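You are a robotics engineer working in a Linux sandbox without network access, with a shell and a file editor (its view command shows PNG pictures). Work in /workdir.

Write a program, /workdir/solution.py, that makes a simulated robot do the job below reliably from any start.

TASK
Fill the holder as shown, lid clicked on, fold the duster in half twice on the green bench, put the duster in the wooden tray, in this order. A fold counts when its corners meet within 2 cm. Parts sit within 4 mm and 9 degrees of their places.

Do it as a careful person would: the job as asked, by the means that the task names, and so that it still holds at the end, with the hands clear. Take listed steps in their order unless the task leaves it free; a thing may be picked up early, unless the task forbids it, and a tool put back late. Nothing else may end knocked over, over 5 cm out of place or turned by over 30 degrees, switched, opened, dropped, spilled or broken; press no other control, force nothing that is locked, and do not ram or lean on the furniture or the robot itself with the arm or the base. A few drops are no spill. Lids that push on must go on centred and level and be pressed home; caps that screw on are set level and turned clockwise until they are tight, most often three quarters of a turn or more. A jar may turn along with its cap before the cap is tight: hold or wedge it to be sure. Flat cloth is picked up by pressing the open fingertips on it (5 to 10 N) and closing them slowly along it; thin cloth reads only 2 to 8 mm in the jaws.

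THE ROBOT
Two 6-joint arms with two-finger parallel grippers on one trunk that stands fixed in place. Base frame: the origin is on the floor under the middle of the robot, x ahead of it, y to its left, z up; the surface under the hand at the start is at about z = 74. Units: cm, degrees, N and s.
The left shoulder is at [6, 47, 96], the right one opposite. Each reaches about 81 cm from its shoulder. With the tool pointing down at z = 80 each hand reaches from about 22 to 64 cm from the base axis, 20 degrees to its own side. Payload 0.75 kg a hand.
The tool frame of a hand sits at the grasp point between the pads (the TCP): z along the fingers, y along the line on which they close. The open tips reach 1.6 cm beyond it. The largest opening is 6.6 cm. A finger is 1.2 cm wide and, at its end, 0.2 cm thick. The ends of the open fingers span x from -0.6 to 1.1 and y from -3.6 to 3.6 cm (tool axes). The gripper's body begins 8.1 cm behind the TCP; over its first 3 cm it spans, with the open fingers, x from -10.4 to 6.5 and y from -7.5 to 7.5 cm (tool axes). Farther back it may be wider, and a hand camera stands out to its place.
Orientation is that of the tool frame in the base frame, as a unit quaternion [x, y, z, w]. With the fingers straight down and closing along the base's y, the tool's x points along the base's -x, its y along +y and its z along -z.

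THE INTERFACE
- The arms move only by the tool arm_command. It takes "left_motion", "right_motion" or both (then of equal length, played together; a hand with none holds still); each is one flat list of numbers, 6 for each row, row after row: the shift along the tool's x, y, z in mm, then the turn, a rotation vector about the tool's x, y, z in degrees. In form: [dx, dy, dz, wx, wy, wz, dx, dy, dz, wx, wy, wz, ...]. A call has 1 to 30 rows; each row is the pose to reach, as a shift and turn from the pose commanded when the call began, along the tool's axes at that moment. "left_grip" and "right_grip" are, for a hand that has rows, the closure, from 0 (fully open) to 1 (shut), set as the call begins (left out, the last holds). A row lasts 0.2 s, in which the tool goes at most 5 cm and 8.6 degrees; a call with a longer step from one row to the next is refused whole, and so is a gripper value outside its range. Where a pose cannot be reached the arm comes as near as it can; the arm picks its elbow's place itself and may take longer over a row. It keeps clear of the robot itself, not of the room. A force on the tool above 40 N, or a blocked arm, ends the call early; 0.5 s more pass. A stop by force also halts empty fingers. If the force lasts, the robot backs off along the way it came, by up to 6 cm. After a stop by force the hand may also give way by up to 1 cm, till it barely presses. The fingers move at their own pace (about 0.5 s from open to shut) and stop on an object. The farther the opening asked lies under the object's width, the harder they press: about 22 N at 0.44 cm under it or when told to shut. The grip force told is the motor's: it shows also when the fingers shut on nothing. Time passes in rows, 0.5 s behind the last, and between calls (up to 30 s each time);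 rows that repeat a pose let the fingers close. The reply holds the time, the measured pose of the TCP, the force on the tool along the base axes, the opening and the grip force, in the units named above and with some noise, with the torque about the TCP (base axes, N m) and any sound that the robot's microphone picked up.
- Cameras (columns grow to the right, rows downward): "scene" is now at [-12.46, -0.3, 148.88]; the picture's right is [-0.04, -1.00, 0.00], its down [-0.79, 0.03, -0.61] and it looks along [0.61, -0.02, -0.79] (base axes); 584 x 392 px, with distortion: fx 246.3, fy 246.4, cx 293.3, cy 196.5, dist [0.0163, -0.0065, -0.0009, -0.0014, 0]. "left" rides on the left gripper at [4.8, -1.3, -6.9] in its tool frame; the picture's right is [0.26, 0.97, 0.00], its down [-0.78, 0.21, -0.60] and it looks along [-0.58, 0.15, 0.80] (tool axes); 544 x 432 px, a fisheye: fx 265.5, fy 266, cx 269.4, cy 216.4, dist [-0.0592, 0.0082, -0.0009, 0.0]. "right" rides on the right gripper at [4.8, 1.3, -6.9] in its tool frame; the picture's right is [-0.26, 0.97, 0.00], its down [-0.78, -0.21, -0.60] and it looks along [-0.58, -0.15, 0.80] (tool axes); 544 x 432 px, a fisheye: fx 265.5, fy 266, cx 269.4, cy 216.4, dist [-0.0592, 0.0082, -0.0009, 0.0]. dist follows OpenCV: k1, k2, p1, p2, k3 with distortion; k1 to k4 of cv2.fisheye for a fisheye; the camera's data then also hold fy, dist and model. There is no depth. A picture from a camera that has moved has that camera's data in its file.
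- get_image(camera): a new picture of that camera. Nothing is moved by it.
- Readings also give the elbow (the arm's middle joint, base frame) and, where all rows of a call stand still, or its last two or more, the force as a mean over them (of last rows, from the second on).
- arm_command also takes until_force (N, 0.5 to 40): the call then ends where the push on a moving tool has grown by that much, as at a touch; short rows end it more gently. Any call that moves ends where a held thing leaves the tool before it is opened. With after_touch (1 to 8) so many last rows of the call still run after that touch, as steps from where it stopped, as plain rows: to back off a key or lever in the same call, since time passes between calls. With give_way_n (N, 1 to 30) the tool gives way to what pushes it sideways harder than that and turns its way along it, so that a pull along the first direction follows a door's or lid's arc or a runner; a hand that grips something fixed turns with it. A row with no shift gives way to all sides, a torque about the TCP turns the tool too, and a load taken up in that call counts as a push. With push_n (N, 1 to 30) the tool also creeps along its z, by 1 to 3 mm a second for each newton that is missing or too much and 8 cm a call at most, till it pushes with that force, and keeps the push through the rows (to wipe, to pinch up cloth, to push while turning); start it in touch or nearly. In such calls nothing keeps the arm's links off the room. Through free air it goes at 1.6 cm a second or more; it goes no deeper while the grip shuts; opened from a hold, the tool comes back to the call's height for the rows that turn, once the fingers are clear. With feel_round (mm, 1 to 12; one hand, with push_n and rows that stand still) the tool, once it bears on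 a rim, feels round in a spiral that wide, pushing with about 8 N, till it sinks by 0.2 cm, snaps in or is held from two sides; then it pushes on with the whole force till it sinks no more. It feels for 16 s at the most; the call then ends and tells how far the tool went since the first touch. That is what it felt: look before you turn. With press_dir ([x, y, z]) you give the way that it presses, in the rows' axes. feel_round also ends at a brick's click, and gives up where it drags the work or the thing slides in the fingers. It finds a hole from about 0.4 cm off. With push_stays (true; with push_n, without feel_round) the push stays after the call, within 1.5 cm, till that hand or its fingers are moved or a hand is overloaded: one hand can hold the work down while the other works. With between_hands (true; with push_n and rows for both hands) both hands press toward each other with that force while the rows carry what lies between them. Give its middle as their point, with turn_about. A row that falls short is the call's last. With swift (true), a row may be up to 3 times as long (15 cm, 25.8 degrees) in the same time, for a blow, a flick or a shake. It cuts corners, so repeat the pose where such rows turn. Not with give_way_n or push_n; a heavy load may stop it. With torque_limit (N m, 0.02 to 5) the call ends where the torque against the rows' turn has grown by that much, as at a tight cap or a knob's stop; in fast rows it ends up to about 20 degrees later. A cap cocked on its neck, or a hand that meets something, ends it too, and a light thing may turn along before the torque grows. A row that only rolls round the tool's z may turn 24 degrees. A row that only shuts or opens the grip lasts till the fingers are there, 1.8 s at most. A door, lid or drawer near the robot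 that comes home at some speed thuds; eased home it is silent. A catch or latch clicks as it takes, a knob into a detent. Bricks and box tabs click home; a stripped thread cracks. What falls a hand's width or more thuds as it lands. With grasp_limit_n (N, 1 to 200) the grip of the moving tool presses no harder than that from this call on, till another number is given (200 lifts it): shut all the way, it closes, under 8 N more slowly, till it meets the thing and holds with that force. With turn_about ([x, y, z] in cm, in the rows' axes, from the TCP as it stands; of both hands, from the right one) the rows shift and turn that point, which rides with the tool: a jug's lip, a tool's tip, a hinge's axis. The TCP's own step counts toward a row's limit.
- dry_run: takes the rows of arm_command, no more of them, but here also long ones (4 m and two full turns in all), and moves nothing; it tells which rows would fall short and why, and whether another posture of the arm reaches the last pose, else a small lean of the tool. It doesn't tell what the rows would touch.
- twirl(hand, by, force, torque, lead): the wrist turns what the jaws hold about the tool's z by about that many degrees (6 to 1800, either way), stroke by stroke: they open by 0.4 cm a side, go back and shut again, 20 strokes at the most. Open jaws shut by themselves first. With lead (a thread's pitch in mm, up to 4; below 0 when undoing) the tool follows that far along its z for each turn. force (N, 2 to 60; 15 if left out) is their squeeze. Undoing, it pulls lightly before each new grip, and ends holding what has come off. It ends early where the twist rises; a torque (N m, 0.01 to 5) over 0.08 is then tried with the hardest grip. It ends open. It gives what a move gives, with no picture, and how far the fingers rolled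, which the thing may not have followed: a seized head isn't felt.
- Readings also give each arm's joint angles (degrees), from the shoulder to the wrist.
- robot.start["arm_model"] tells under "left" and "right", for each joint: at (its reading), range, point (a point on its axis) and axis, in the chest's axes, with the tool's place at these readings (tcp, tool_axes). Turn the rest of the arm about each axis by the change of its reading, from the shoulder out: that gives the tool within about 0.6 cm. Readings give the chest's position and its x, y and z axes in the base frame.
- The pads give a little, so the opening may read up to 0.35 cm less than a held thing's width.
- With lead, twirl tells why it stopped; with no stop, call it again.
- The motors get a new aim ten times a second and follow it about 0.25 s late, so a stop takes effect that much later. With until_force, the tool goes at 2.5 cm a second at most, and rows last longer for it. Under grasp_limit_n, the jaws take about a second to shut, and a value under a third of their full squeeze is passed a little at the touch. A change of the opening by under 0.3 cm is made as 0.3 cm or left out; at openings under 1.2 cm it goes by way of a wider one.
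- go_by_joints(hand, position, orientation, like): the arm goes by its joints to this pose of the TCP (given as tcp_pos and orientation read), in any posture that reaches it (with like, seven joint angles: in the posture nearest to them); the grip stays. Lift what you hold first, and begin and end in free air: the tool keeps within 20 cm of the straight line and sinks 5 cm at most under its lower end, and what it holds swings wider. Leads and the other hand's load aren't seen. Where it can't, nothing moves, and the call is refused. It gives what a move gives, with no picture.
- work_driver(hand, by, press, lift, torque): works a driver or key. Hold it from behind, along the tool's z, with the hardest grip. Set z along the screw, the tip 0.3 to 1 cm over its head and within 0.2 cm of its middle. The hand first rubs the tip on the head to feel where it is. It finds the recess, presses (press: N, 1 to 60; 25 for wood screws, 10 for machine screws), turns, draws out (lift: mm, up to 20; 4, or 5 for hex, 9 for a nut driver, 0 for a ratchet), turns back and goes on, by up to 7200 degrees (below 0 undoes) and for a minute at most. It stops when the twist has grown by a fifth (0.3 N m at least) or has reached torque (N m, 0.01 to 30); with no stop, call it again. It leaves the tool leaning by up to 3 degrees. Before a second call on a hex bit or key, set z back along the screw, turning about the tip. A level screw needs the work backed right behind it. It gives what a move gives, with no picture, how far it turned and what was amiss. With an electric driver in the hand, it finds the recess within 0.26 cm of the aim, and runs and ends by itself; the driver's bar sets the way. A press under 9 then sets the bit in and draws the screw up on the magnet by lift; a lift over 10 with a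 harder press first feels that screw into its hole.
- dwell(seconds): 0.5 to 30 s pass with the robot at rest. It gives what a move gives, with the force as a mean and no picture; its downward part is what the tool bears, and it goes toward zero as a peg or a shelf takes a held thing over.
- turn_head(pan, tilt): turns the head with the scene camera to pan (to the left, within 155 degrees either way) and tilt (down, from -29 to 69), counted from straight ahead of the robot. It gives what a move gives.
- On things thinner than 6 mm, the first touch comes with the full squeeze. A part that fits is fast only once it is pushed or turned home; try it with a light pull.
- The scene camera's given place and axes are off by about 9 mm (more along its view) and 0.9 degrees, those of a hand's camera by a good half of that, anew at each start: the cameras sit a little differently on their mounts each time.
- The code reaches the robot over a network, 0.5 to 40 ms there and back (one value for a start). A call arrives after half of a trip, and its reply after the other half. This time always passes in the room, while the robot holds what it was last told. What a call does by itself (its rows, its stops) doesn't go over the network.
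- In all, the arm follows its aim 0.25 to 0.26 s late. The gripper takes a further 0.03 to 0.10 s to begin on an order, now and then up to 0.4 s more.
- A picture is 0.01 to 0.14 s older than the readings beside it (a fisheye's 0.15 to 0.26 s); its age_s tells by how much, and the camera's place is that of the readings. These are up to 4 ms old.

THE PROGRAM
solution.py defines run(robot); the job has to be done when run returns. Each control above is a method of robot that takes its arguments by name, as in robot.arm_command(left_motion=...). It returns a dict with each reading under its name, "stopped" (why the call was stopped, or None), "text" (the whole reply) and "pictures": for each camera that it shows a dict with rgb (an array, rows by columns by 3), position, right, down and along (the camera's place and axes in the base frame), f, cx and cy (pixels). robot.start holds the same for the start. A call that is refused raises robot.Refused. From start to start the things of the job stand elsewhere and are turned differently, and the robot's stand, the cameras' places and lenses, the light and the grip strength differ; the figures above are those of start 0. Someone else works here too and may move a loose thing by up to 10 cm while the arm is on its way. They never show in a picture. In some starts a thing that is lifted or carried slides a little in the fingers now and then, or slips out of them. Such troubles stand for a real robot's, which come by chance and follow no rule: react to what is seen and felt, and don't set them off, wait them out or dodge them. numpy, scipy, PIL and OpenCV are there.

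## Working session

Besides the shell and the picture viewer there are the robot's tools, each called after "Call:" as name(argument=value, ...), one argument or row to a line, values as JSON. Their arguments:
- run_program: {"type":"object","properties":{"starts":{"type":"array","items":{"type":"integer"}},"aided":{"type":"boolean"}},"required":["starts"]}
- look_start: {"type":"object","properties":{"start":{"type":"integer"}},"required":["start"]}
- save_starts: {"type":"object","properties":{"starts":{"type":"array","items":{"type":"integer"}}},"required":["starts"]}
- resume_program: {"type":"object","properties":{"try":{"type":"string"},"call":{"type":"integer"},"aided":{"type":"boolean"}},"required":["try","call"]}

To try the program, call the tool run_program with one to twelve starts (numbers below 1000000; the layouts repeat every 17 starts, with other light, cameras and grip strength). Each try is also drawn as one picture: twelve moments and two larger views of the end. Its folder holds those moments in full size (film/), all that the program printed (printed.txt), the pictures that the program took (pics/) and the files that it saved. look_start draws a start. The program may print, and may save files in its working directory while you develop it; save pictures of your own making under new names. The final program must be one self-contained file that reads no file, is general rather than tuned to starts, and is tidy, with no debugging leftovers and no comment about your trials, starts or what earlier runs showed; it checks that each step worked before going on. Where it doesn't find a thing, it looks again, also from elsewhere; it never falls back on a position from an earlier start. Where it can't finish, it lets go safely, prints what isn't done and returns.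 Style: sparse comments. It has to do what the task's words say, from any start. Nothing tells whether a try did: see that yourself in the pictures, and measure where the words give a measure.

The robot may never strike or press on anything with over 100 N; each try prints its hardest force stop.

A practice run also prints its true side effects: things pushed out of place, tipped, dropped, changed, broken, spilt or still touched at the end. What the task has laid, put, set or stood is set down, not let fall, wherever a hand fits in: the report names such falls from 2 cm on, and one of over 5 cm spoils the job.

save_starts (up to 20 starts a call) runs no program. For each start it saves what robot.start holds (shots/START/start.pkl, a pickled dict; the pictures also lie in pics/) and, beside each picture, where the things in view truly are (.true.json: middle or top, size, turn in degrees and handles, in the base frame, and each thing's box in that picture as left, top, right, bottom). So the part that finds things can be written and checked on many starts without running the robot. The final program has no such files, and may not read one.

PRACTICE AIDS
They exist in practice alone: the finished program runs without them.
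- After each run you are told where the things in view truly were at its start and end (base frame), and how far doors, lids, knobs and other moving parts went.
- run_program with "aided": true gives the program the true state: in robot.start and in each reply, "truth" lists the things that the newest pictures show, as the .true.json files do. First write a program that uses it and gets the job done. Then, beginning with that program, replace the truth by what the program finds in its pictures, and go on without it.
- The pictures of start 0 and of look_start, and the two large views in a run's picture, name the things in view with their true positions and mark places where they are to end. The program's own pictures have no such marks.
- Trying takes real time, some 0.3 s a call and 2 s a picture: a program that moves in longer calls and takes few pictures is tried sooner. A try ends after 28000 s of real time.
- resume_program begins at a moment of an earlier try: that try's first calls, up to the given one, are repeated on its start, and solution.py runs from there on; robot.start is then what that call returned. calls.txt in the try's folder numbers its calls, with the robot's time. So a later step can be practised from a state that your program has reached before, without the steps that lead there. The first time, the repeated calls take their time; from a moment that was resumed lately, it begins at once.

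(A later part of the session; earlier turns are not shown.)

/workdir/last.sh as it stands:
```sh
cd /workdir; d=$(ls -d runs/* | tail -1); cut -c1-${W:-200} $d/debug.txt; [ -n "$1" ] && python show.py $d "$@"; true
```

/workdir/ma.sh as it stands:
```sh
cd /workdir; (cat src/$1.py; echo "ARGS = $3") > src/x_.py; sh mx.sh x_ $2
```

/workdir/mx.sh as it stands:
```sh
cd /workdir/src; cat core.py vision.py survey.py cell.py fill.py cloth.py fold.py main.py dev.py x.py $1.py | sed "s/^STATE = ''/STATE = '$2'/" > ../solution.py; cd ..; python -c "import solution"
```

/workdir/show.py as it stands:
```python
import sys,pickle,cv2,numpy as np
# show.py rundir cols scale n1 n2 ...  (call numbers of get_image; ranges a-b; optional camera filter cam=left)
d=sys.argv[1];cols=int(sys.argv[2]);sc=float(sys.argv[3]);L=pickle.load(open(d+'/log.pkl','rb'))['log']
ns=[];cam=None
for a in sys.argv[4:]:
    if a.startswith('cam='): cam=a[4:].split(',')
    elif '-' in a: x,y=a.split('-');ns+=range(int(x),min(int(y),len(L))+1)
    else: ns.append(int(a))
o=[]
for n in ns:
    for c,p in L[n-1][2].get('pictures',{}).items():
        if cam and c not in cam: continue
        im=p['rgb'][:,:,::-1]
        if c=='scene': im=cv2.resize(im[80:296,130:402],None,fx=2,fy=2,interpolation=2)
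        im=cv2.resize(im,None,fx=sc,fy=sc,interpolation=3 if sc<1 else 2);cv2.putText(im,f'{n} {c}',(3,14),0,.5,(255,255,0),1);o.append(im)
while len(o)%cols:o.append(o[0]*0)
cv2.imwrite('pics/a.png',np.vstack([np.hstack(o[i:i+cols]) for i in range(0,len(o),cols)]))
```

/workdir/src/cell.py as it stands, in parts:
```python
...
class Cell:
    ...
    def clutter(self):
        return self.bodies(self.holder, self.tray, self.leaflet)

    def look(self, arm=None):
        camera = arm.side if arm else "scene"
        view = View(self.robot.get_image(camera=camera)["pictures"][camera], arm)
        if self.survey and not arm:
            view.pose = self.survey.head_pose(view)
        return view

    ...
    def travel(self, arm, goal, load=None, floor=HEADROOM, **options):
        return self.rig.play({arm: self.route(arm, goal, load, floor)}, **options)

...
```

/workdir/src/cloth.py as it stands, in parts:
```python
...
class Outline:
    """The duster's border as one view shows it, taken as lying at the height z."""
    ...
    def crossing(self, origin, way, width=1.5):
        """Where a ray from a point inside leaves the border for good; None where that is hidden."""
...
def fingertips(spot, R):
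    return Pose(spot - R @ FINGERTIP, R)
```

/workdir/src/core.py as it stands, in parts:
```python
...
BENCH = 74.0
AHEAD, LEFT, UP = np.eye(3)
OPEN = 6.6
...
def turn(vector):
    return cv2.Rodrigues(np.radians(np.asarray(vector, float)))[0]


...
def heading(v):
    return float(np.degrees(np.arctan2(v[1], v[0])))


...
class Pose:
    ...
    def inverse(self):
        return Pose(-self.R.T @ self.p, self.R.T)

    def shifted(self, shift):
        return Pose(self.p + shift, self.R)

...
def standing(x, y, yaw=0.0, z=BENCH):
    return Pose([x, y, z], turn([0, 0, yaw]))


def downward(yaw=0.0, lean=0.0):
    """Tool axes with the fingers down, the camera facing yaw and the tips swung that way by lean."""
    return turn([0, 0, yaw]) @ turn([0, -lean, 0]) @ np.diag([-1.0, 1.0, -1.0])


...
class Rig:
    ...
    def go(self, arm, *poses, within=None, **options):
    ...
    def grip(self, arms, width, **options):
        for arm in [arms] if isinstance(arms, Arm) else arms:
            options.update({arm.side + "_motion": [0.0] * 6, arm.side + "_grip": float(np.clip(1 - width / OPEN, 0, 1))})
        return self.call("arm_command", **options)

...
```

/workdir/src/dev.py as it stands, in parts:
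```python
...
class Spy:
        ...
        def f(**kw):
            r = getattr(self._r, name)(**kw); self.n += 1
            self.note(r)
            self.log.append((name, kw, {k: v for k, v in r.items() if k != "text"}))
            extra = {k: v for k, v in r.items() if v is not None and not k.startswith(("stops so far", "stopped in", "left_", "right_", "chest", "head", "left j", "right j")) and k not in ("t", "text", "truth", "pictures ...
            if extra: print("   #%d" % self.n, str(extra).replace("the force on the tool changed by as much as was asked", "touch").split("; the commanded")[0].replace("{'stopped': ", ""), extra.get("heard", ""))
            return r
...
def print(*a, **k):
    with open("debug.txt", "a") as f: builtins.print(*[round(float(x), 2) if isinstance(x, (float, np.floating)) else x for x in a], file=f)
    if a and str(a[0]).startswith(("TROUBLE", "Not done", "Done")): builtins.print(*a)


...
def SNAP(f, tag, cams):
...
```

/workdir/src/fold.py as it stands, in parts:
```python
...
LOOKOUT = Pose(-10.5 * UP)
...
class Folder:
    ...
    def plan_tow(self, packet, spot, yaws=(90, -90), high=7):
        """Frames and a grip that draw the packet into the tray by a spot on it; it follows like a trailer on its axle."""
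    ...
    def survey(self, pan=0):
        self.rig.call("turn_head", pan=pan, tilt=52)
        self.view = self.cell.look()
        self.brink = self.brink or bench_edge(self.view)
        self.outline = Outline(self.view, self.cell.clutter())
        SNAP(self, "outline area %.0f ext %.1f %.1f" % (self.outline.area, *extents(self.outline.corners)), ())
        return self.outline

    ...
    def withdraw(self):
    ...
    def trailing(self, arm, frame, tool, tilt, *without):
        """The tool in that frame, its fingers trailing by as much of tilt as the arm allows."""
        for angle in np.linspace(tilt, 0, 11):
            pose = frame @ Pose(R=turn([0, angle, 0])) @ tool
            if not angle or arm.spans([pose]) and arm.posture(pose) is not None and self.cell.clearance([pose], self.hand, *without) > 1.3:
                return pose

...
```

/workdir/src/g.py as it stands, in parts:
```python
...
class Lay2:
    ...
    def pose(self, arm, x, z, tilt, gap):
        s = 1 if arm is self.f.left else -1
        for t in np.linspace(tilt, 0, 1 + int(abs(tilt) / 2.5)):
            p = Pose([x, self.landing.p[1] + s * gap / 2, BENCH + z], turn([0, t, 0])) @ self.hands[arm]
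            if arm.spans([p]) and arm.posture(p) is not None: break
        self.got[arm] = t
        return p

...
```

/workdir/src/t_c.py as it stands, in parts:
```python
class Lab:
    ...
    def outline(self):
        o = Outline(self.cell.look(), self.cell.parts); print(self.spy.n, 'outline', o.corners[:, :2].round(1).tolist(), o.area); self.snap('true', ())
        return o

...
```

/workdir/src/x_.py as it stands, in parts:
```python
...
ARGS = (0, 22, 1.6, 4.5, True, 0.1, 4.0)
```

View /workdir/pics/a.png

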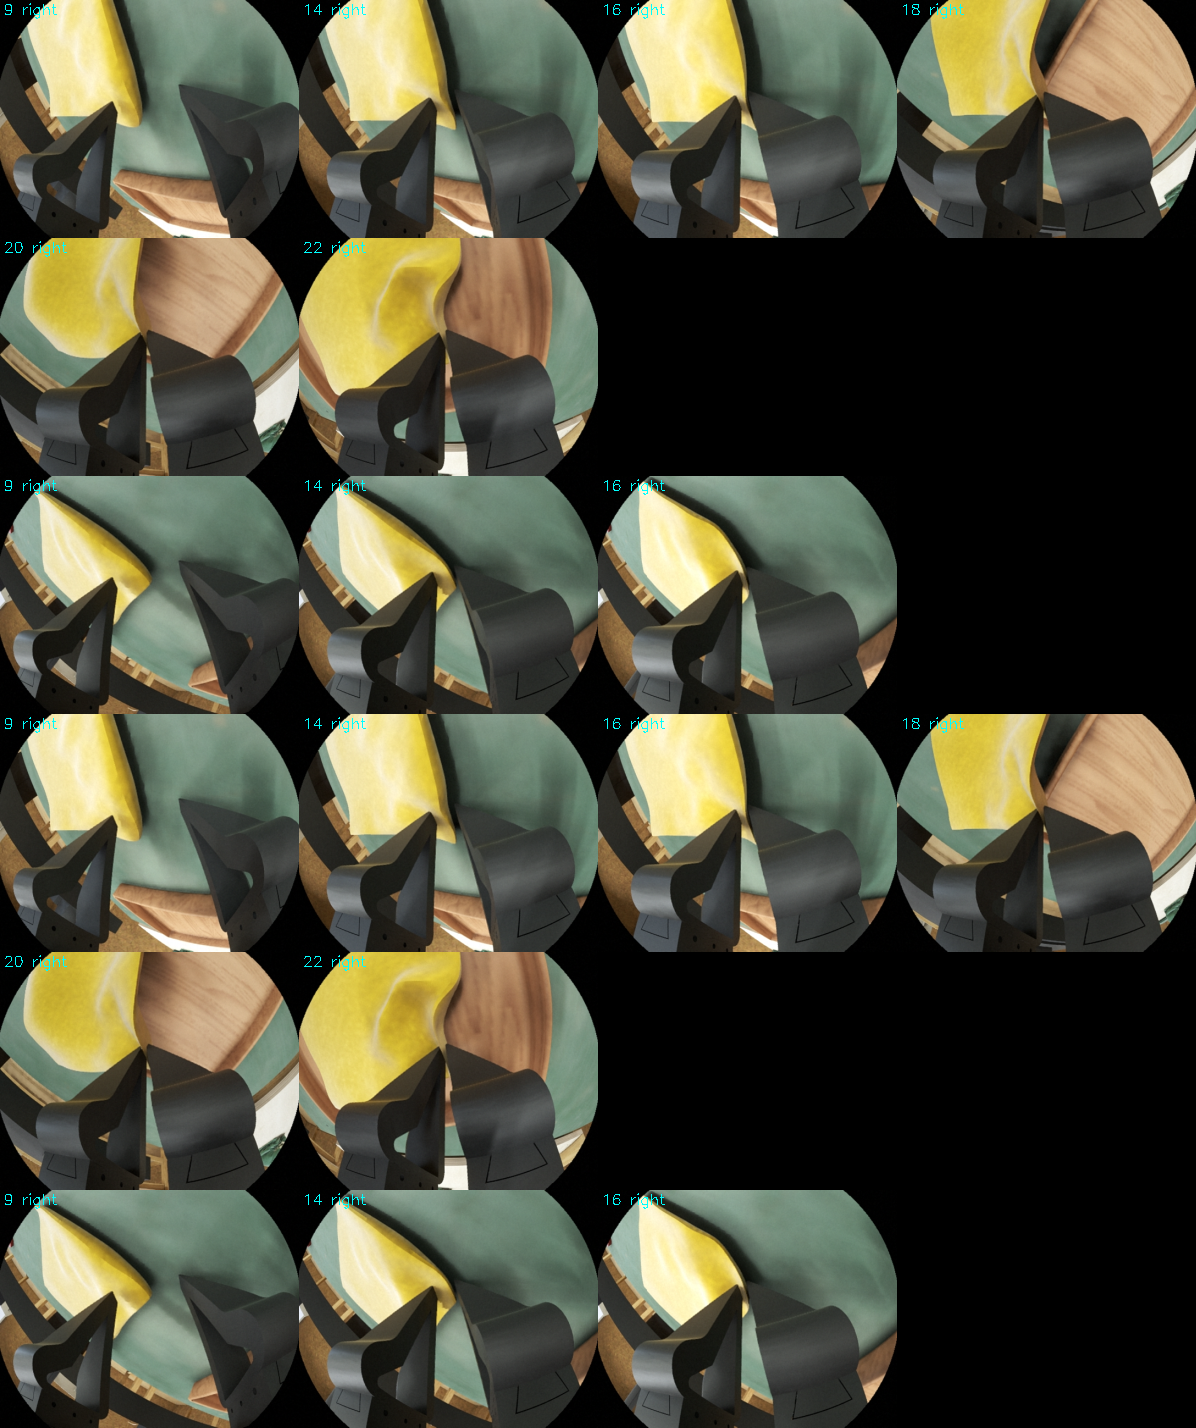

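```bash
cd /workdir && cat > src/x4.py <<'E'

def corner_grip(f, out, tilt, depth, wide, along=2.4, high=7, low=0.1):
    cell, rig, R = f.cell, f.rig, f.right
    c = f.survey().corners
    packet = standing(*c.mean(0)[:2], 0)
    way = turn([0, 0, out]) @ AHEAD
    axes = turn([0, 0, out]) @ turn([0, tilt, 0]) @ downward(90)
    rig.grip(R, wide)
    cell.travel(R, fingertips(c[2] + ((-0.5, 1, 0) if out > -60 else (-along, 0, 0)), turn([0, 0, out]) @ downward(90)) @ LOOKOUT, floor=82)
    o = Outline(cell.look(R), cell.clutter(), BENCH + 1.1)
    y = o.crossing(c[2] + (-max(along, 3), 4, 0), -LEFT)[1]; x = o.crossing(np.array([c[2][0] - 4, y + 3, BENCH]), AHEAD)
    x = c[2][0] if x is None else x[0]
    P = np.array([x, y, BENCH]) + {0: (0, along, 0), -90: (-along, 0, 0), -45: (-0.5, 0.5, 0)}[out]
    print('corner', c[2], x, y)
    t = np.radians(tilt)
    at = lambda w: fingertips(P - depth * way + low * UP + w / 2 * (np.cos(t) * way + np.sin(t) * UP), axes)
    rig.go(R, at(wide).shifted(3 * UP)); rig.go(R, at(wide), step=1.0, within=0.15)
    SNAP(f, 'down %s' % R.force, ('right',))
    for w in np.linspace(wide, 1.4, 5)[1:]:
        rig.go(R, at(w), right_grip=1 - w / OPEN)
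    rig.grip(R, 0, grasp_limit_n=30)
    SNAP(f, 'gripped', ('right',))
    spot = packet.inverse()(P - depth * way)
    frames, _ = f.plan_tow(packet, spot, (out + 90,), high)
    tool = fingertips(0 * UP, downward(90))
    for a, b in ((1, 10), (10, 18), (18, 26)):
        rig.go(R, *[f.trailing(R, frame @ Pose(spot, turn([0, 0, out])), tool, tilt * min(1, (25.5 - i) / 5), cell.tray) for i, frame in list(enumerate(frames))[a:b]], step=2.0)
        SNAP(f, 'tow w %.2f' % R.width, ('right',))
    rig.grip(R, 2.4); f.withdraw(); f.survey(-25)
    print('inside', np.abs(cell.tray.pose.inverse()(f.outline.corners)[:, :2]).max(), heading(frames[-1].R[:, 0]))

def exp(f):
    corner_grip(f, *ARGS)
E
sh ma.sh x4 p3 "(-45, 32, 2.2, 4.8)"
```

```text
(no output)
```

Call:
resume_program(
  try="068_start3",
  call=101,
  aided=true,
)

```text
start 3: the program ran to its end; ended at 269 s after 28 calls; force stops 0; side effects: none; picture: runs/082_start3/film.png
truly, at the start (base frame, cm): polish tin middle [36.4, 29.0, 76.1], turned -5.0 degrees; lemon oil bottle middle [26.7, 48.6, 78.7], turned 24.0 degrees; round wax brush middle [24.7, 40.5, 79.6], turned -137.0 degrees; pale filler stick middle [30.2, 33.5, 77.1], turned -83.0 degrees; dark filler stick middle [39.6, 57.8, 77.1], turned -53.0 degrees; red lid middle [27.3, 26.4, 74.6], turned 106.0 degrees; duster middle [39.9, 1.3, 74.0], its own corners [[20.8, 17.4, 74.1], [24.1, -16.8, 74.1], [58.1, -14.1, 74.1], [54.8, 20.0, 74.1]], 100% lying open; green bench top [60.0, 2.0, 74.0], turned -90.0 degrees; wooden tray middle [47.4, -35.8, 75.5], turned -75.0 degrees
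truly, at the end (base frame, cm): polish tin middle [36.4, 29.0, 76.1], turned -5.0 degrees; lemon oil bottle middle [26.7, 48.6, 78.7], turned 24.0 degrees; round wax brush middle [24.7, 40.5, 79.6], turned -137.0 degrees; pale filler stick middle [30.2, 33.5, 77.1], turned -83.0 degrees; dark filler stick middle [39.6, 57.8, 77.1], turned -53.0 degrees; red lid middle [27.3, 26.4, 74.6], turned 106.0 degrees; duster middle [46.9, -36.2, 74.8], its own corners [[37.3, -28.4, 74.6], [37.5, -30.1, 74.9], [37.3, -31.0, 74.8], [37.4, -29.9, 74.7]], 28% lying open; green bench top [60.0, 2.0, 74.0], turned -90.0 degrees; wooden tray top [47.4, -35.8, 74.5], turned -75.0 degrees; wooden tray middle [47.4, -35.8, 75.5], turned -75.0 degrees
```

```bash
cd /workdir && sh last.sh; sh ma.sh x4 p3 "(-90, 32, 1.8, 5.0, 7)"
```

```text
2 outline area 324 ext 16.9 16.8 c3 26.2 1.8 x 0.7 0.2 -0.6 y 1.0 0.7 0 ALL 1.6
corner [ 43.25 -14.    74.  ] 42.62 -14.38
9 down [1.2 0.2 0.9] c3 26.2 1.8 x 0.7 0.2 -0.6 y 1.0 0.7 0 ALL 1.6
15 gripped c3 26.2 1.8 x 0.7 0.2 -0.6 y 1.0 0.7 0 ALL 1.6 w 3.32 0.6
17 tow w 0.22 c3 34.9 -6.9 x 1.1 0.4 -0.5 y 0.6 0.1 0 ALL 1.7
19 tow w 0.22 c3 37.3 -19.0 x 0.2 0.1 -0.3 y 1.3 -0.4 -1.2 ALL 2.5
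21 tow w 0.22 c3 37.5 -29.9 x 0.2 0.1 -0.3 y 1.5 -0.2 -1.1 ALL 2.6
28 outline area 321 ext 16.3 17.9 c3 37.4 -29.9 x 0.2 0.1 -0.3 y 1.5 -0.2 -1.1 ALL 2.6
inside 10.25 14.94
```

Call:
resume_program(
  try="068_start3",
  call=101,
  aided=true,
)

```text
start 3: the program ran to its end; ended at 266 s after 31 calls; force stops 0; side effects: none; picture: runs/083_start3/film.png
truly, at the start (base frame, cm): polish tin middle [36.4, 29.0, 76.1], turned -5.0 degrees; lemon oil bottle middle [26.7, 48.6, 78.7], turned 24.0 degrees; round wax brush middle [24.7, 40.5, 79.6], turned -137.0 degrees; pale filler stick middle [30.2, 33.5, 77.1], turned -83.0 degrees; dark filler stick middle [39.6, 57.8, 77.1], turned -53.0 degrees; red lid middle [27.3, 26.4, 74.6], turned 106.0 degrees; duster middle [39.9, 1.3, 74.0], its own corners [[20.8, 17.4, 74.1], [24.1, -16.8, 74.1], [58.1, -14.1, 74.1], [54.8, 20.0, 74.1]], 100% lying open; green bench top [60.0, 2.0, 74.0], turned -90.0 degrees; wooden tray middle [47.4, -35.8, 75.5], turned -75.0 degrees
truly, at the end (base frame, cm): polish tin middle [36.4, 29.0, 76.1], turned -5.0 degrees; lemon oil bottle middle [26.7, 48.6, 78.7], turned 24.0 degrees; round wax brush middle [24.7, 40.5, 79.6], turned -137.0 degrees; pale filler stick middle [30.2, 33.5, 77.1], turned -83.0 degrees; dark filler stick middle [39.6, 57.8, 77.1], turned -53.0 degrees; red lid middle [27.3, 26.4, 74.6], turned 106.0 degrees; duster middle [46.3, -35.7, 74.9], its own corners [[36.5, -28.8, 74.6], [37.3, -29.9, 74.9], [35.8, -30.4, 74.8], [36.3, -30.3, 74.7]], 28% lying open; green bench top [60.0, 2.0, 74.0], turned -90.0 degrees; wooden tray top [47.4, -35.8, 74.5], turned -75.0 degrees; wooden tray middle [47.4, -35.8, 75.5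], turned -75.0 degrees
```

```bash
cd /workdir && sh last.sh
```

```text
2 outline area 324 ext 16.9 16.8 c3 26.2 1.8 x 0.7 0.2 -0.6 y 1.0 0.7 0 ALL 1.6
corner [ 43.25 -14.    74.  ] 42.75 -14.0
12 down [ 0.1  0.4 -0.4] c3 26.2 1.8 x 0.7 0.2 -0.6 y 1.0 0.7 0 ALL 1.6
18 gripped c3 26.4 1.6 x 0.7 0.8 -0.6 y 1.2 0 0.1 ALL 1.7 w 3.32 0.22
20 tow w 0.22 c3 28.4 -10.4 x 0.5 0.7 -0.6 y 1.1 0 0 ALL 1.6
22 tow w 0.22 c3 33.1 -21.4 x 0.7 1.1 -0.6 y 1.3 0 0 ALL 1.8
24 tow w 0.22 c3 36.3 -30.4 x 0.6 1.2 -0.5 y 1.5 0.1 0 ALL 1.8
31 outline area 331 ext 16.0 17.6 c3 36.3 -30.3 x 0.6 1.1 -0.5 y 1.4 0.1 0 ALL 1.8
inside 9.44 14.94
```

```bash
cd /workdir; ls; wc -l src/*.py; cat mk.sh; cat src/fold.py
```

```text
anchor.py
ba.py
camlib.py
colstat.py
crops.py
dbg.sh
errfit.py
fric.py
grip.py
kin.py
last.sh
lib.py
ma.sh
mb.sh
mk.sh
mont.py
mv.sh
mx.sh
pics
prof.py
runs
s2.sh
shots
show.py
solution.py
src
start0
states
states_old
sum.sh
t1.py
t10.py
t11.py
t12.py
t13.py
t14.py
t15.py
t16.py
t17.py
t18.py
t19.py
t2.py
t20.py
t21.py
t22.py
t23.py
t24.py
t25.py
t26.py
t27.py
t28.py
t29.py
t3.py
t30.py
t31.py
t32.py
t33.py
t34.py
t35.py
t36.py
t37.py
t38.py
t39.py
t4.py
t40.py
t41.py
t42.py
t43.py
t44.py
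t45.py
t46.py
t47.py
t48.py
t5.py
t50.py
t51.py
t6.py
t7.py
t8.py
t9.py
tab.py
tri.py
   225 src/cell.py
    90 src/cloth.py
    53 src/cloth_old.py
   298 src/core.py
    92 src/dev.py
    25 src/e1.py
    16 src/e10.py
    33 src/e11.py
    29 src/e12.py
    51 src/e13.py
    55 src/e14.py
    21 src/e14_.py
    68 src/e15.py
    34 src/e15_.py
    75 src/e16.py
    13 src/e16_.py
     5 src/e17.py
    43 src/e18.py
    45 src/e19.py
    23 src/e2.py
    16 src/e20.py
    29 src/e21.py
    16 src/e22.py
     5 src/e23.py
     5 src/e24.py
    31 src/e25.py
    24 src/e26.py
     4 src/e27.py
     3 src/e28.py
    13 src/e29.py
    24 src/e3.py
    14 src/e30.py
    24 src/e4.py
    43 src/e5.py
    39 src/e6.py
     9 src/e7.py
     7 src/e8.py
    16 src/e9.py
   288 src/fill.py
   408 src/fold.py
   314 src/fold_049.py
   319 src/fold_067.py
   223 src/fold_old.py
   238 src/g.py
    17 src/main.py
   101 src/survey.py
    20 src/t_all.py
    50 src/t_b1.py
    42 src/t_b2.py
    78 src/t_c.py
    21 src/t_cal.py
    40 src/t_cloth1.py
    16 src/t_fill.py
    17 src/t_fold.py
    17 src/t_hand.py
    24 src/t_model.py
    22 src/t_mot.py
    62 src/tow_t.py
     7 src/v1.py
     7 src/v2.py
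     5 src/v3.py
   524 src/vision.py
    12 src/x.py
     4 src/x1.py
    23 src/x2.py
    28 src/x3.py
    33 src/x4.py
    34 src/x_.py
  4610 total
cd /workdir/src; cat core.py vision.py survey.py cell.py fill.py cloth.py fold.py main.py dev.py $1.py > ../solution.py; cd ..; python -c "import solution"


PINCH = 4.5
INSET = 2.35
LOOKOUT = Pose(-10.5 * UP)
SLANTS = (0, -6, 10, -10, 18, -18, 25, -25, 32, -32, 38, -38, 44, -44)
NEAREST = 21.5
SCOOP, DEPTH, ASIDE, HIGH, ROLL = 4.4, 3.0, -1.0, -0.7, 7


def crease_between(left, right):
    """The frame of a fold line: midway between the spots, its y toward the left hand's."""
    return standing(*(left + right)[:2] / 2, heading(left - right) - 90)


def pinch_spots(edges, first=3.0, second=3.0):
    a, b = (edge.mean(0) for edge in edges)
    return np.array([a + first * unit(b - a), b + second * unit(a - b)])


def extents(corners):
    """The outline's length ahead and across."""
    sides = np.linalg.norm(corners - np.roll(corners, 1, 0), axis=1)
    return sides[::2].mean(), sides[1::2].mean()


class Folder:
    """Folds by pinching the fold line at both ends, lifting till the halves hang together and laying them down."""

    def __init__(self, cell):
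        self.cell, self.rig = cell, cell.rig
        self.left, self.right = self.arms = cell.rig.arms
        self.hand, self.fist = hand_points(PINCH), hand_points(0.5)
        self.side = self.brink = self.view = self.outline = None
        self.misses = 0

    # ------------------------------------------------------------ planning

    def is_free(self, frame, xs, ys):
        """Whether this rectangle lies on the bench, clear of what stands there."""
        spots = frame(lattice(xs, ys, [0.0], 1.0))
        bench = sample(self.view.likeness("green yellow straw"), self.view.project(spots))
        near = spots[:, 0] < spots[:, 0].min() + 4
        return (bench[near] > 0.3).mean() > 0.97 and self.cell.clearance([Pose(1.5 * UP)], spots) > 0.8

    def grips(self, arm, spot, frames, ways, *without):
        """Those ways (lean and yaw) to hold the fingertips at spot that the arm can keep through the frames."""
        body = self.hand[self.hand[:, 2] < -6]
        for lean, yaw in ways:
            tool = fingertips(spot, downward(yaw, lean))
            poses = [frames[0] @ tool @ LOOKOUT] + [frame @ tool for frame in frames]
            hands = [self.hand] * 2 + [self.fist] * (len(poses) - 3) + [self.hand]
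            if tool(body)[:, 2].min() > 1.3 and arm.spans(poses) and arm.keeps_to(poses) and \
                    all(self.cell.clearance([pose], hand, *without) > 1.3 for pose, hand in zip(poses, hands)):
                yield tool

    def has_gap(self):
        """Whether the duster can hang between the robot and the bench."""
        return self.brink - 1.5 > NEAREST

    def stations(self, crease, landing):
        """The frames that the fold line passes from the bench up and round, and those on its way down."""
        drop = self.side / 2 - 2
        # The hem is drawn over the bench's edge, or else swept along the bench, so that all layers lie flat.
        x, z = (self.brink - 2.5, drop - 5) if self.has_gap() else (NEAREST, drop + 0.8)
        start, end = np.array([x - landing.p[0], 0, z]), np.array([drop - 2, 0, 4.0])
        down = [landing @ Pose(start + (end - start) * (t, 0, t ** 1.8)) for t in np.linspace(0, 1, 5)]
        over = down[0].at_height(BENCH + drop + 2.8)
        top = crease.shifted(4 * unit((over.p - crease.p) * (1, 1, 0))).at_height(over.p[2])
        return [crease, crease.shifted(6 * UP)] + [top.toward(over, share) for share in np.linspace(0, 1, 5)], down

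    def plan_hands(self, spots, frames, layered=False):
        """Tool poses at two spots that keep the hands within reach and clear of each other through the frames."""
        ways = [itertools.product(SLANTS, (yaw, -yaw)) for yaw in (-90, 90)]
        if layered:
            ways[0] = itertools.product((15, 20, 25), [-90])
        options = [self.grips(arm, spot, frames, way) for arm, spot, way in zip(self.arms, frames[0].inverse()(spots), ways)]
        firsts = [next(choices, None) for choices in options]
        if not all(firsts):
            return None
        options = [[first, *itertools.islice(choices, 8)] for first, choices in zip(firsts, options)]
        for ranks in sorted(itertools.product(*(range(len(choices)) for choices in options)), key=sum):
            pair = [choices[rank] for choices, rank in zip(options, ranks)]
            clouds = [[(tool @ back)(self.hand) for tool in pair] for back in (Pose(), LOOKOUT)]
            if all(cKDTree(a).query(b, distance_upper_bound=3.0)[0].min() > 1.9 for a, b in clouds):
                return {arm: frames[0] @ tool for arm, tool in zip(self.arms, pair)}

    def plan_fold(self, spots, landing, layered=False):
        return self.plan_hands(spots, sum(self.stations(crease_between(*spots), landing), []), layered)

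    def plan_second(self, near, far):
        """The landing and the hands for a strip with these long edges."""
        spots, quarter = pinch_spots([near, far], 1.2, INSET), self.side / 4
        if self.plan_hands(spots, [crease_between(*spots)], True):
            for landing in (standing(near.mean(0)[0] + dx, y) for dx in (0, 2, -2) for y in (-5, -8, -2, 1, -11)):
                if self.is_free(landing, (-2, 2 * quarter + 1), (-quarter - 1, quarter + 1)):
                    hands = self.plan_fold(spots, landing, True)
                    if hands and self.plan_tow(landing @ Pose(quarter * AHEAD), self.handle(quarter)):
                        return landing, hands

    def landings(self):
        """Places for the first fold that leave the second one within reach."""
        half = self.side / 2
        places = sorted(itertools.product(np.arange(25, 44, 1.5), np.arange(-13, 13, 1.5)), key=lambda p: np.hypot(p[0] - 29.5, p[1] + 5))
        for landing in (standing(*place) for place in places):
            # The strip never lands quite where it is meant to.
            strips = [[landing([[dx, half + dy, 0], [dx, dy - half, 0]]) + slip * AHEAD for dx in (0.5, half)] for slip, dy in ((1, 1), (-0.5, 0))]
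            if self.is_free(landing, (-2, half + 1), (-half - 0.5, half + 0.5)) and all(self.plan_second(*strip) for strip in strips):
                yield landing

    def shifts(self, corners):
        """The moves by which the duster could be drawn over the bench, the shortest first."""
        yield 0 * AHEAD
        for shift in (turn([0, 0, way]) @ AHEAD * far for far in (3, 6, 9, 12) for way in (180, 155, 205, 135, 225, 90, -90, 0)):
            moved = corners + shift
            border = np.linspace(moved, np.roll(moved, 1, 0), 20).reshape(-1, 3)
            if self.cell.clearance([Pose(3 * UP)], border) > 0.5 and self.is_free(standing(*moved[:2].mean(0)[:2]), (1, 3), (-5, 5)):
                yield shift

    def plan_first(self, corners):
        """How far the duster must be drawn in first, the landing and the hands."""
        landings = list(itertools.islice(self.landings(), 3))
        for shift, landing in itertools.product(self.shifts(corners), landings):
            hands = self.plan_fold(pinch_spots([corners[[0, 3]], corners[[1, 2]]]) + shift, landing)
            if hands:
                return shift, landing, hands
        raise Trouble("the duster lies where the hands can't fold it")

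    def handle(self, reach):
        """Where the packet is gripped, in its own frame, if its last fold line is that far from its middle."""
        return np.array([reach - DEPTH, ASIDE, 0.0])

    def plan_tow(self, packet, spot, yaws=(90, -90), high=7):
        """Frames and a grip that draw the packet into the tray by a spot on it; it follows like a trailer on its axle."""
        tray = self.cell.tray
        axle = standing(*(-0.16 * (self.side / 2) ** 2 * spot / (spot @ spot))[:2], heading(spot), 0)
        start, t = packet @ axle, np.linspace(0, 1, 25)[:, None]
        goals = [tray.pose @ Pose(R=turn([0, 0, yaw])) @ Pose(-0.8 * AHEAD) @ axle for yaw in range(0, 360, 90)]
        far = np.linalg.norm(goals[0].p - start.p)
        for goal in sorted(goals, key=lambda g: abs(wrap(heading(g.R[:, 0]) - heading(g.p - start.p if far > 12 else start.R[:, 0]))))[:2]:
            bend = min(8.0, 0.3 * np.linalg.norm(goal.p - start.p))
            knots = np.array([start.p, start.p + bend * start.R[:, 0], goal.p - bend * goal.R[:, 0], goal.p])
            curve = np.hstack([(1 - t) ** 3, 3 * t * (1 - t) ** 2, 3 * t * t * (1 - t), t ** 3]) @ knots
            ways = np.hstack([(1 - t) ** 2, 2 * t * (1 - t), t * t]) @ np.diff(knots, axis=0)
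            frames = [standing(*p[:2], heading(way)) @ axle.inverse() for p, way in zip(curve, ways)]
            outside = np.minimum.accumulate([tray.depth_outside(tray.pose.inverse()(frame(spot) + 1.5 * UP)) for frame in frames])
            rises = np.minimum(np.interp(outside, [1, 8], [high, 1.2]), np.interp(np.linalg.norm(curve - goal.p, axis=1), [0, 7], [1.5, high]))
            frames = [packet] + [frame.shifted(rise * UP) for frame, rise in zip(frames, rises)]
            for tool in self.grips(self.right, spot, frames, itertools.product(SLANTS, yaws), tray):
                points = tray.pose.inverse()(np.concatenate([(frame @ tool)(hand_points(2.4)) for frame in frames]))
                if (np.abs(np.abs(points[points[:, 2] < tray.height + 0.8, :2]).max(1) - tray.half[0] + 0.35) > 1.0).all():
                    return frames, tool

    # ------------------------------------------------------------ seeing

    def survey(self, pan=0):
        self.rig.call("turn_head", pan=pan, tilt=52)
        self.view = self.cell.look()
        self.brink = self.brink or bench_edge(self.view)
        self.outline = Outline(self.view, self.cell.clutter())
        SNAP(self, "outline area %.0f ext %.1f %.1f" % (self.outline.area, *extents(self.outline.corners)), ())
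        return self.outline

    def check_unmoved(self):
        if not Outline(self.cell.look(), self.cell.clutter()).lies_within(self.outline):
            raise Setback("the duster no longer lies where it lay")

    def find_rim(self, view, edge, inward, depth):
        """The frame on an edge midway between the borders on both sides, as they run at that depth."""
        outline, across = Outline(view, self.cell.clutter()), np.cross(UP, inward)
        ends = [outline.crossing(edge.mean(0) + depth * inward, way) for way in (across, -across)]
        middles = [end - way * self.side / 2 for end, way in zip(ends, (across, -across)) if end is not None]
        rim = outline.crossing(np.mean(middles, 0), -inward, 2.5) if middles else None
        if rim is None or np.linalg.norm(rim - edge.mean(0)) > 3.5:
            raise Setback("the duster's edge is not where it should be")
        print("  rim", rim[:2], "ends", len(middles), np.ptp(np.array(middles) @ across))
        return standing(*rim[:2], heading(inward))

    def aim_at_layers(self, view, rim, tool):
        """The tool with its heel on the lower layer, which juts out, and its toe on the upper one."""
        lower, upper = layer_edges(view, rim, (-PINCH / 2, PINCH / 2))
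        depths = np.maximum(upper - 0.33 - 0.15 * self.misses, lower + 0.3)
        print("  band", lower, upper - lower)
        R = turn([0, 0, np.clip(np.degrees((depths[0] - depths[1]) / PINCH), -4, 4)]) @ tool.R
        return Pose(rim(depths.mean() * AHEAD) - R @ HEEL, R)

    def is_lifted(self, rim):
        """Whether the left hand's camera sees the bare bench under that part of the edge."""
        view = self.cell.look(self.left)
        tones = sample(view.tones @ YELLOWNESS, view.project(rim(lattice((0.4, 0.9), (-0.6, 0.6), [0.1], 0.15))))
        print("  lifted", (tones > 0.15).mean())
        return (tones > 0.15).mean() < 0.7

    # ------------------------------------------------------------ handling

    def bear(self, arm, tool, force=7.0):
        """Sets both fingertips on the cloth evenly and presses with the shoulder and elbow, which keeps them level."""
        rig = self.rig
        rig.go(arm, tool.shifted(1.2 * UP), within=0.2)
        if arm.pose.gap(tool)[0] > 2.5:
            raise Setback(f"the {arm.side} hand can't get to the duster")
        goal, trim, extra = tool.shifted(0.2 * UP), np.zeros(6), 1.0
        for attempt in range(7):
            q = arm.posture(goal, arm.q)
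            if q is None:
                break
            pose, axes, points = arm.chain(q)
            lever = -np.cross(axes, pose.p - points)[:, 2]
            slack = DEAD_BAND * np.clip(lever / 8, -1, 1)
            lifted = arm.joint_path([goal.shifted(0.3 * UP)], q)[0] - slack
            load = extra * (lever * force / STIFFNESS + slack)
            rig.aim(arm, [lifted + trim] * (2 if attempt else 0) + [q + share * load + trim for share in (0.5, 0.8, 1, 1, 1)])
            tilt = np.degrees(np.arcsin(arm.pose.R[2, 1]))
            if 0.6 * force < arm.force[2] < 1.6 * force and abs(tilt) < 0.22:
                break
            goal = goal.at_height(arm.pose.p[2])
            extra += 0.2 * (int(arm.force[2] < 0.6 * force) - int(arm.force[2] > 1.6 * force))
            gain = np.cross(axes, tool.R[:, 1])[:, 2] * (0, 0, 0, 1, 1, 0)
            trim -= 0.8 * tilt * gain / (gain @ gain)
        print('   bear', attempt, arm.pose.p - tool.p, 'tilt', tilt, 'F', arm.force)

    def hover(self, tools):
        """Brings the hands over the duster, the right one from its own side."""
        self.rig.grip(self.arms, PINCH)
        self.cell.travel(self.left, tools[self.left], floor=84)
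        self.cell.travel(self.right, tools[self.right].shifted(-10 * LEFT), floor=84)
        self.rig.go(self.right, tools[self.right])

    def withdraw(self):
        for arm in self.arms:
            for shift in (8 * UP, 5 * UP + 3 * unit(arm.shoulder - arm.pose.p)):
                if arm.pose.p[2] < BENCH + 9:
                    with suppress(NoWay):
                        self.rig.go(arm, arm.pose.shifted(shift), step=1.5)
        with suppress(NoWay):
            self.rig.together({arm: [arm.pose.shifted(2 * UP + 7 * unit(arm.shoulder * LEFT))] for arm in self.arms})
        self.cell.park(*self.arms)

    def draw(self, corners, shift):
        """Slides the duster by pressing both hands on it behind its near edge."""
        inward, across = unit(corners[3] - corners[0]), unit(corners[0] - corners[1])
        shift = shift + unit(shift)
        for depth in (5, 7, 9, 11):
            spots = corners[:2].mean(0) + depth * inward + np.outer((10, -10), across)
            frame = crease_between(*spots)
            hands = self.plan_hands(spots, [frame, frame.shifted(shift), frame.shifted(shift + 10 * UP), frame.shifted(8 * UP)])
            if hands:
                self.hover({arm: tool.shifted(8 * UP) for arm, tool in hands.items()})
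                self.rig.together({arm: [tool.shifted(1.5 * UP)] for arm, tool in hands.items()})
                self.check_unmoved()
                for arm, tool in hands.items():
                    self.bear(arm, tool, 5.0)
                self.rig.together({arm: [arm.pose.shifted(shift * share - 0.4 * UP) for share in (0.1, 1)] for arm in self.arms},
                                  step=0.7, pressing=True)
                return
        raise Trouble("the duster can't be drawn within reach")

    def trailing(self, arm, frame, tool, tilt, *without):
        """The tool in that frame, its fingers trailing by as much of tilt as the arm allows."""
        for angle in np.linspace(tilt, 0, 11):
            pose = frame @ Pose(R=turn([0, angle, 0])) @ tool
            if not angle or arm.spans([pose]) and arm.posture(pose) is not None and self.cell.clearance([pose], self.hand, *without) > 1.3:
                return pose

    def carry(self, hands, frames, tilts=None):
        tilts = np.zeros((len(frames), 2)) if tilts is None else tilts
        goals = {arm: [self.trailing(arm, frame, hands[arm], tilt) for frame, tilt in zip(frames, column)]
                 for arm, column in zip(self.arms, np.transpose(tilts))}
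        reply = self.rig.together(goals)
        return not reply["stopped"] and all(arm.pose.gap(goals[arm][-1])[0] < 2 and arm.width > 0.08 for arm in self.arms)

    def pinch(self, edges, hands, layered):
        """Pinches the fold line at both ends and lifts it a little; gives its frame and the tools in that frame."""
        rig = self.rig
        self.hover({arm: tool @ LOOKOUT for arm, tool in hands.items()})
        inward = unit(edges[1].mean(0) - edges[0].mean(0))
        views = [self.cell.look(arm) for arm in self.arms]
        rims = [self.find_rim(*row) for row in zip(views, edges, (inward, -inward), (2.0, 6.5) if layered else (2.5, 2.5))]
        tools = {arm: fingertips(rim(INSET * AHEAD), hands[arm].R) for arm, rim in zip(self.arms, rims)}
        if layered:
            tools[self.left] = self.aim_at_layers(views[0], rims[0], hands[self.left])
        rig.together({arm: [tool @ Pose(-2.5 * UP)] for arm, tool in tools.items()})
        self.check_unmoved()
        for arm, tool in tools.items():
            self.bear(arm, tool)
        rig.grip(self.arms, 0, grasp_limit_n=30)
        SNAP(self, "pinched", ("left", "right") if layered else ())
        crease = crease_between(*(tool(FINGERTIP) for tool in tools.values()))
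        hands = {arm: crease.inverse() @ tool for arm, tool in tools.items()}
        if self.carry(hands, [crease.shifted(3 * UP)]) and (not layered or self.is_lifted(rims[0])):
            return crease, hands
        self.misses += layered and self.left.width > 0.08
        # Opening the fingers on the bench spreads the ridge out again.
        rig.together({arm: [tool.shifted(-0.3 * UP)] for arm, tool in tools.items()}, step=0.8, pressing=True)
        rig.grip(self.arms, OPEN)
        raise Setback("the duster is not in both hands")

    def fold(self, edges, landing, hands, layered):
        crease, hands = self.pinch(edges, hands, layered)
        up, down = self.stations(crease, landing)
        tilts = np.zeros((len(down), 2))
        if layered:
            # Trailing fingers bend the layers less, so that the upper ones don't run long.
            tilts = np.outer([0.3, 0.7, 1, 1, 1], (25, 15)) if self.has_gap() else np.linspace((45, 45), (25, 15), len(down))
        try:
            held = self.carry(hands, up[1:])
            SNAP(self, "hanging", ())
            held &= self.carry(hands, down, tilts)
        finally:
            if max(arm.pose.p[2] for arm in self.arms) > BENCH + 9:
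                self.carry(hands, down[-1:])
            self.rig.grip(self.arms, 3.3)
        self.carry(hands, [down[-1] @ Pose((1, 0, 4))])
        if not held:
            raise Setback("the duster has slipped from a hand")

    def fold_first(self, corners):
        shift, landing, hands = self.plan_first(corners)
        print("plan", shift, landing.p, DESC(hands))
        if shift.any():
            self.draw(corners, shift)
        else:
            self.fold([corners[[0, 3]], corners[[1, 2]]], landing, hands, False)

    def fold_second(self, corners):
        for shift in self.shifts(corners):
            plan = self.plan_second(corners[:2] + shift, corners[2:] + shift)
            if plan:
                print("plan", shift, plan[0].p, DESC(plan[1]))
                return self.draw(corners, shift) if shift.any() else self.fold([corners[:2], corners[2:]], *plan, True)
        raise Trouble("the folded duster lies where the hands can't fold it again")

    def tow(self, packet):
        """Grips the packet by its last fold line, which is ahead in its frame, and draws it into the tray."""
        cell, rig, arm = self.cell, self.rig, self.right
        plan = self.plan_tow(packet, self.handle(self.side / 4))
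        if not plan:
            raise Trouble("the folded duster lies where the hand can't draw it into the tray")
        rig.grip(arm, SCOOP)
        cell.travel(arm, packet @ plan[1] @ LOOKOUT, floor=82)
        way = packet.R[:, 0]
        rim = Outline(cell.look(arm), cell.clutter(), packet.p[2] + 1.0).crossing(packet(self.handle(DEPTH)) * (1, 1, 0) + BENCH * UP, way)
        if rim is None:
            raise Setback("the duster's fold is not to be seen")
        spot = self.handle(packet.inverse()(rim)[0])
        frames, tool = self.plan_tow(packet, spot) or plan
        R = turn(ROLL * packet.R[:, 1]) @ packet.R @ tool.R
        grips = {width: fingertips(packet(spot) + width / 2 * (way + np.sin(np.radians(ROLL)) * UP) + HIGH * UP, R) for width in np.arange(SCOOP, 0.5, -0.6)}
        print("tow", packet.p, spot, DESC({arm: grips[SCOOP]}), heading(frames[-1].R[:, 0]))
        rig.go(arm, grips[SCOOP].shifted(4 * UP))
        self.check_unmoved()
        rig.go(arm, grips[SCOOP].shifted(0.8 * UP), step=1.2, within=0.15)
        # The finger on the packet stands still, so that it drags no layer along; the other one scoops up the fold.
        for width, grip in grips.items():
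            rig.go(arm, grip, right_grip=1 - max(width, 1.25) / OPEN, pressing=True)
            print(width, arm.force, arm.pose.p - grip.p, np.degrees(np.arcsin(arm.pose.R[2, 1])))
            if 1.2 < width < 2.8: SNAP(self, "mid", ("right",))
        rig.grip(arm, 0, grasp_limit_n=30)
        SNAP(self, "gripped", ("right",))
        try:
            if arm.width < 0.08 or rig.go(arm, *[frame @ tool for frame in frames[1:]], step=2.0)["stopped"]:
                raise Setback("the folded duster is not in the hand")
            SNAP(self, "towed", ("right",))
        finally:
            rig.grip(arm, 2.4)
        return frames[-1]

    # ------------------------------------------------------------ the steps

    def count_folds(self, outline):
        """How often the duster is folded, going by its outline."""
        shares = np.array(extents(outline.corners)) / self.side
        for folds, shape in enumerate(((1, 1), (0.5, 1), (0.5, 0.5))):
            if np.abs(shares / shape - 1).max() < 0.2 and outline.area > 0.8 * np.prod(shares * self.side):
                return folds
        raise Trouble("the duster lies rumpled")

    def fold_twice(self):
        self.side = max(extents(self.survey().corners)) + 0.2
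        for _ in range(10):
            folds = self.count_folds(self.outline)
            if folds == 2:
                return
            try:
                self.fold_second(self.outline.box()) if folds else self.fold_first(self.outline.corners)
            except Setback as setback:
                print("  SETBACK", setback)
            self.withdraw()
            self.survey()
        raise Trouble("the duster can't be picked up")

    def stow(self):
        tray, yaw = self.cell.tray, 0.0
        for _ in range(5):
            corners = self.outline.corners
            inside = np.abs(tray.pose.inverse()(corners)[:, :2]).max()
            print("inside", inside, tray.half)
            if inside < tray.half[0] - 0.3:
                return
            sides = corners[[3, 2]] - corners[[0, 1]]
            yaw += wrap(heading(sides.sum(0) + np.cross(corners[0] + corners[3] - corners[1] - corners[2], UP)) - yaw, 90)
            try:
                yaw = heading(self.tow(standing(*corners.mean(0)[:2], yaw)).R[:, 0])
            except Setback as setback:
                print("  SETBACK", setback)
            self.withdraw()
            self.survey(-25)
        raise Trouble("the duster does not lie inside the tray")
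```

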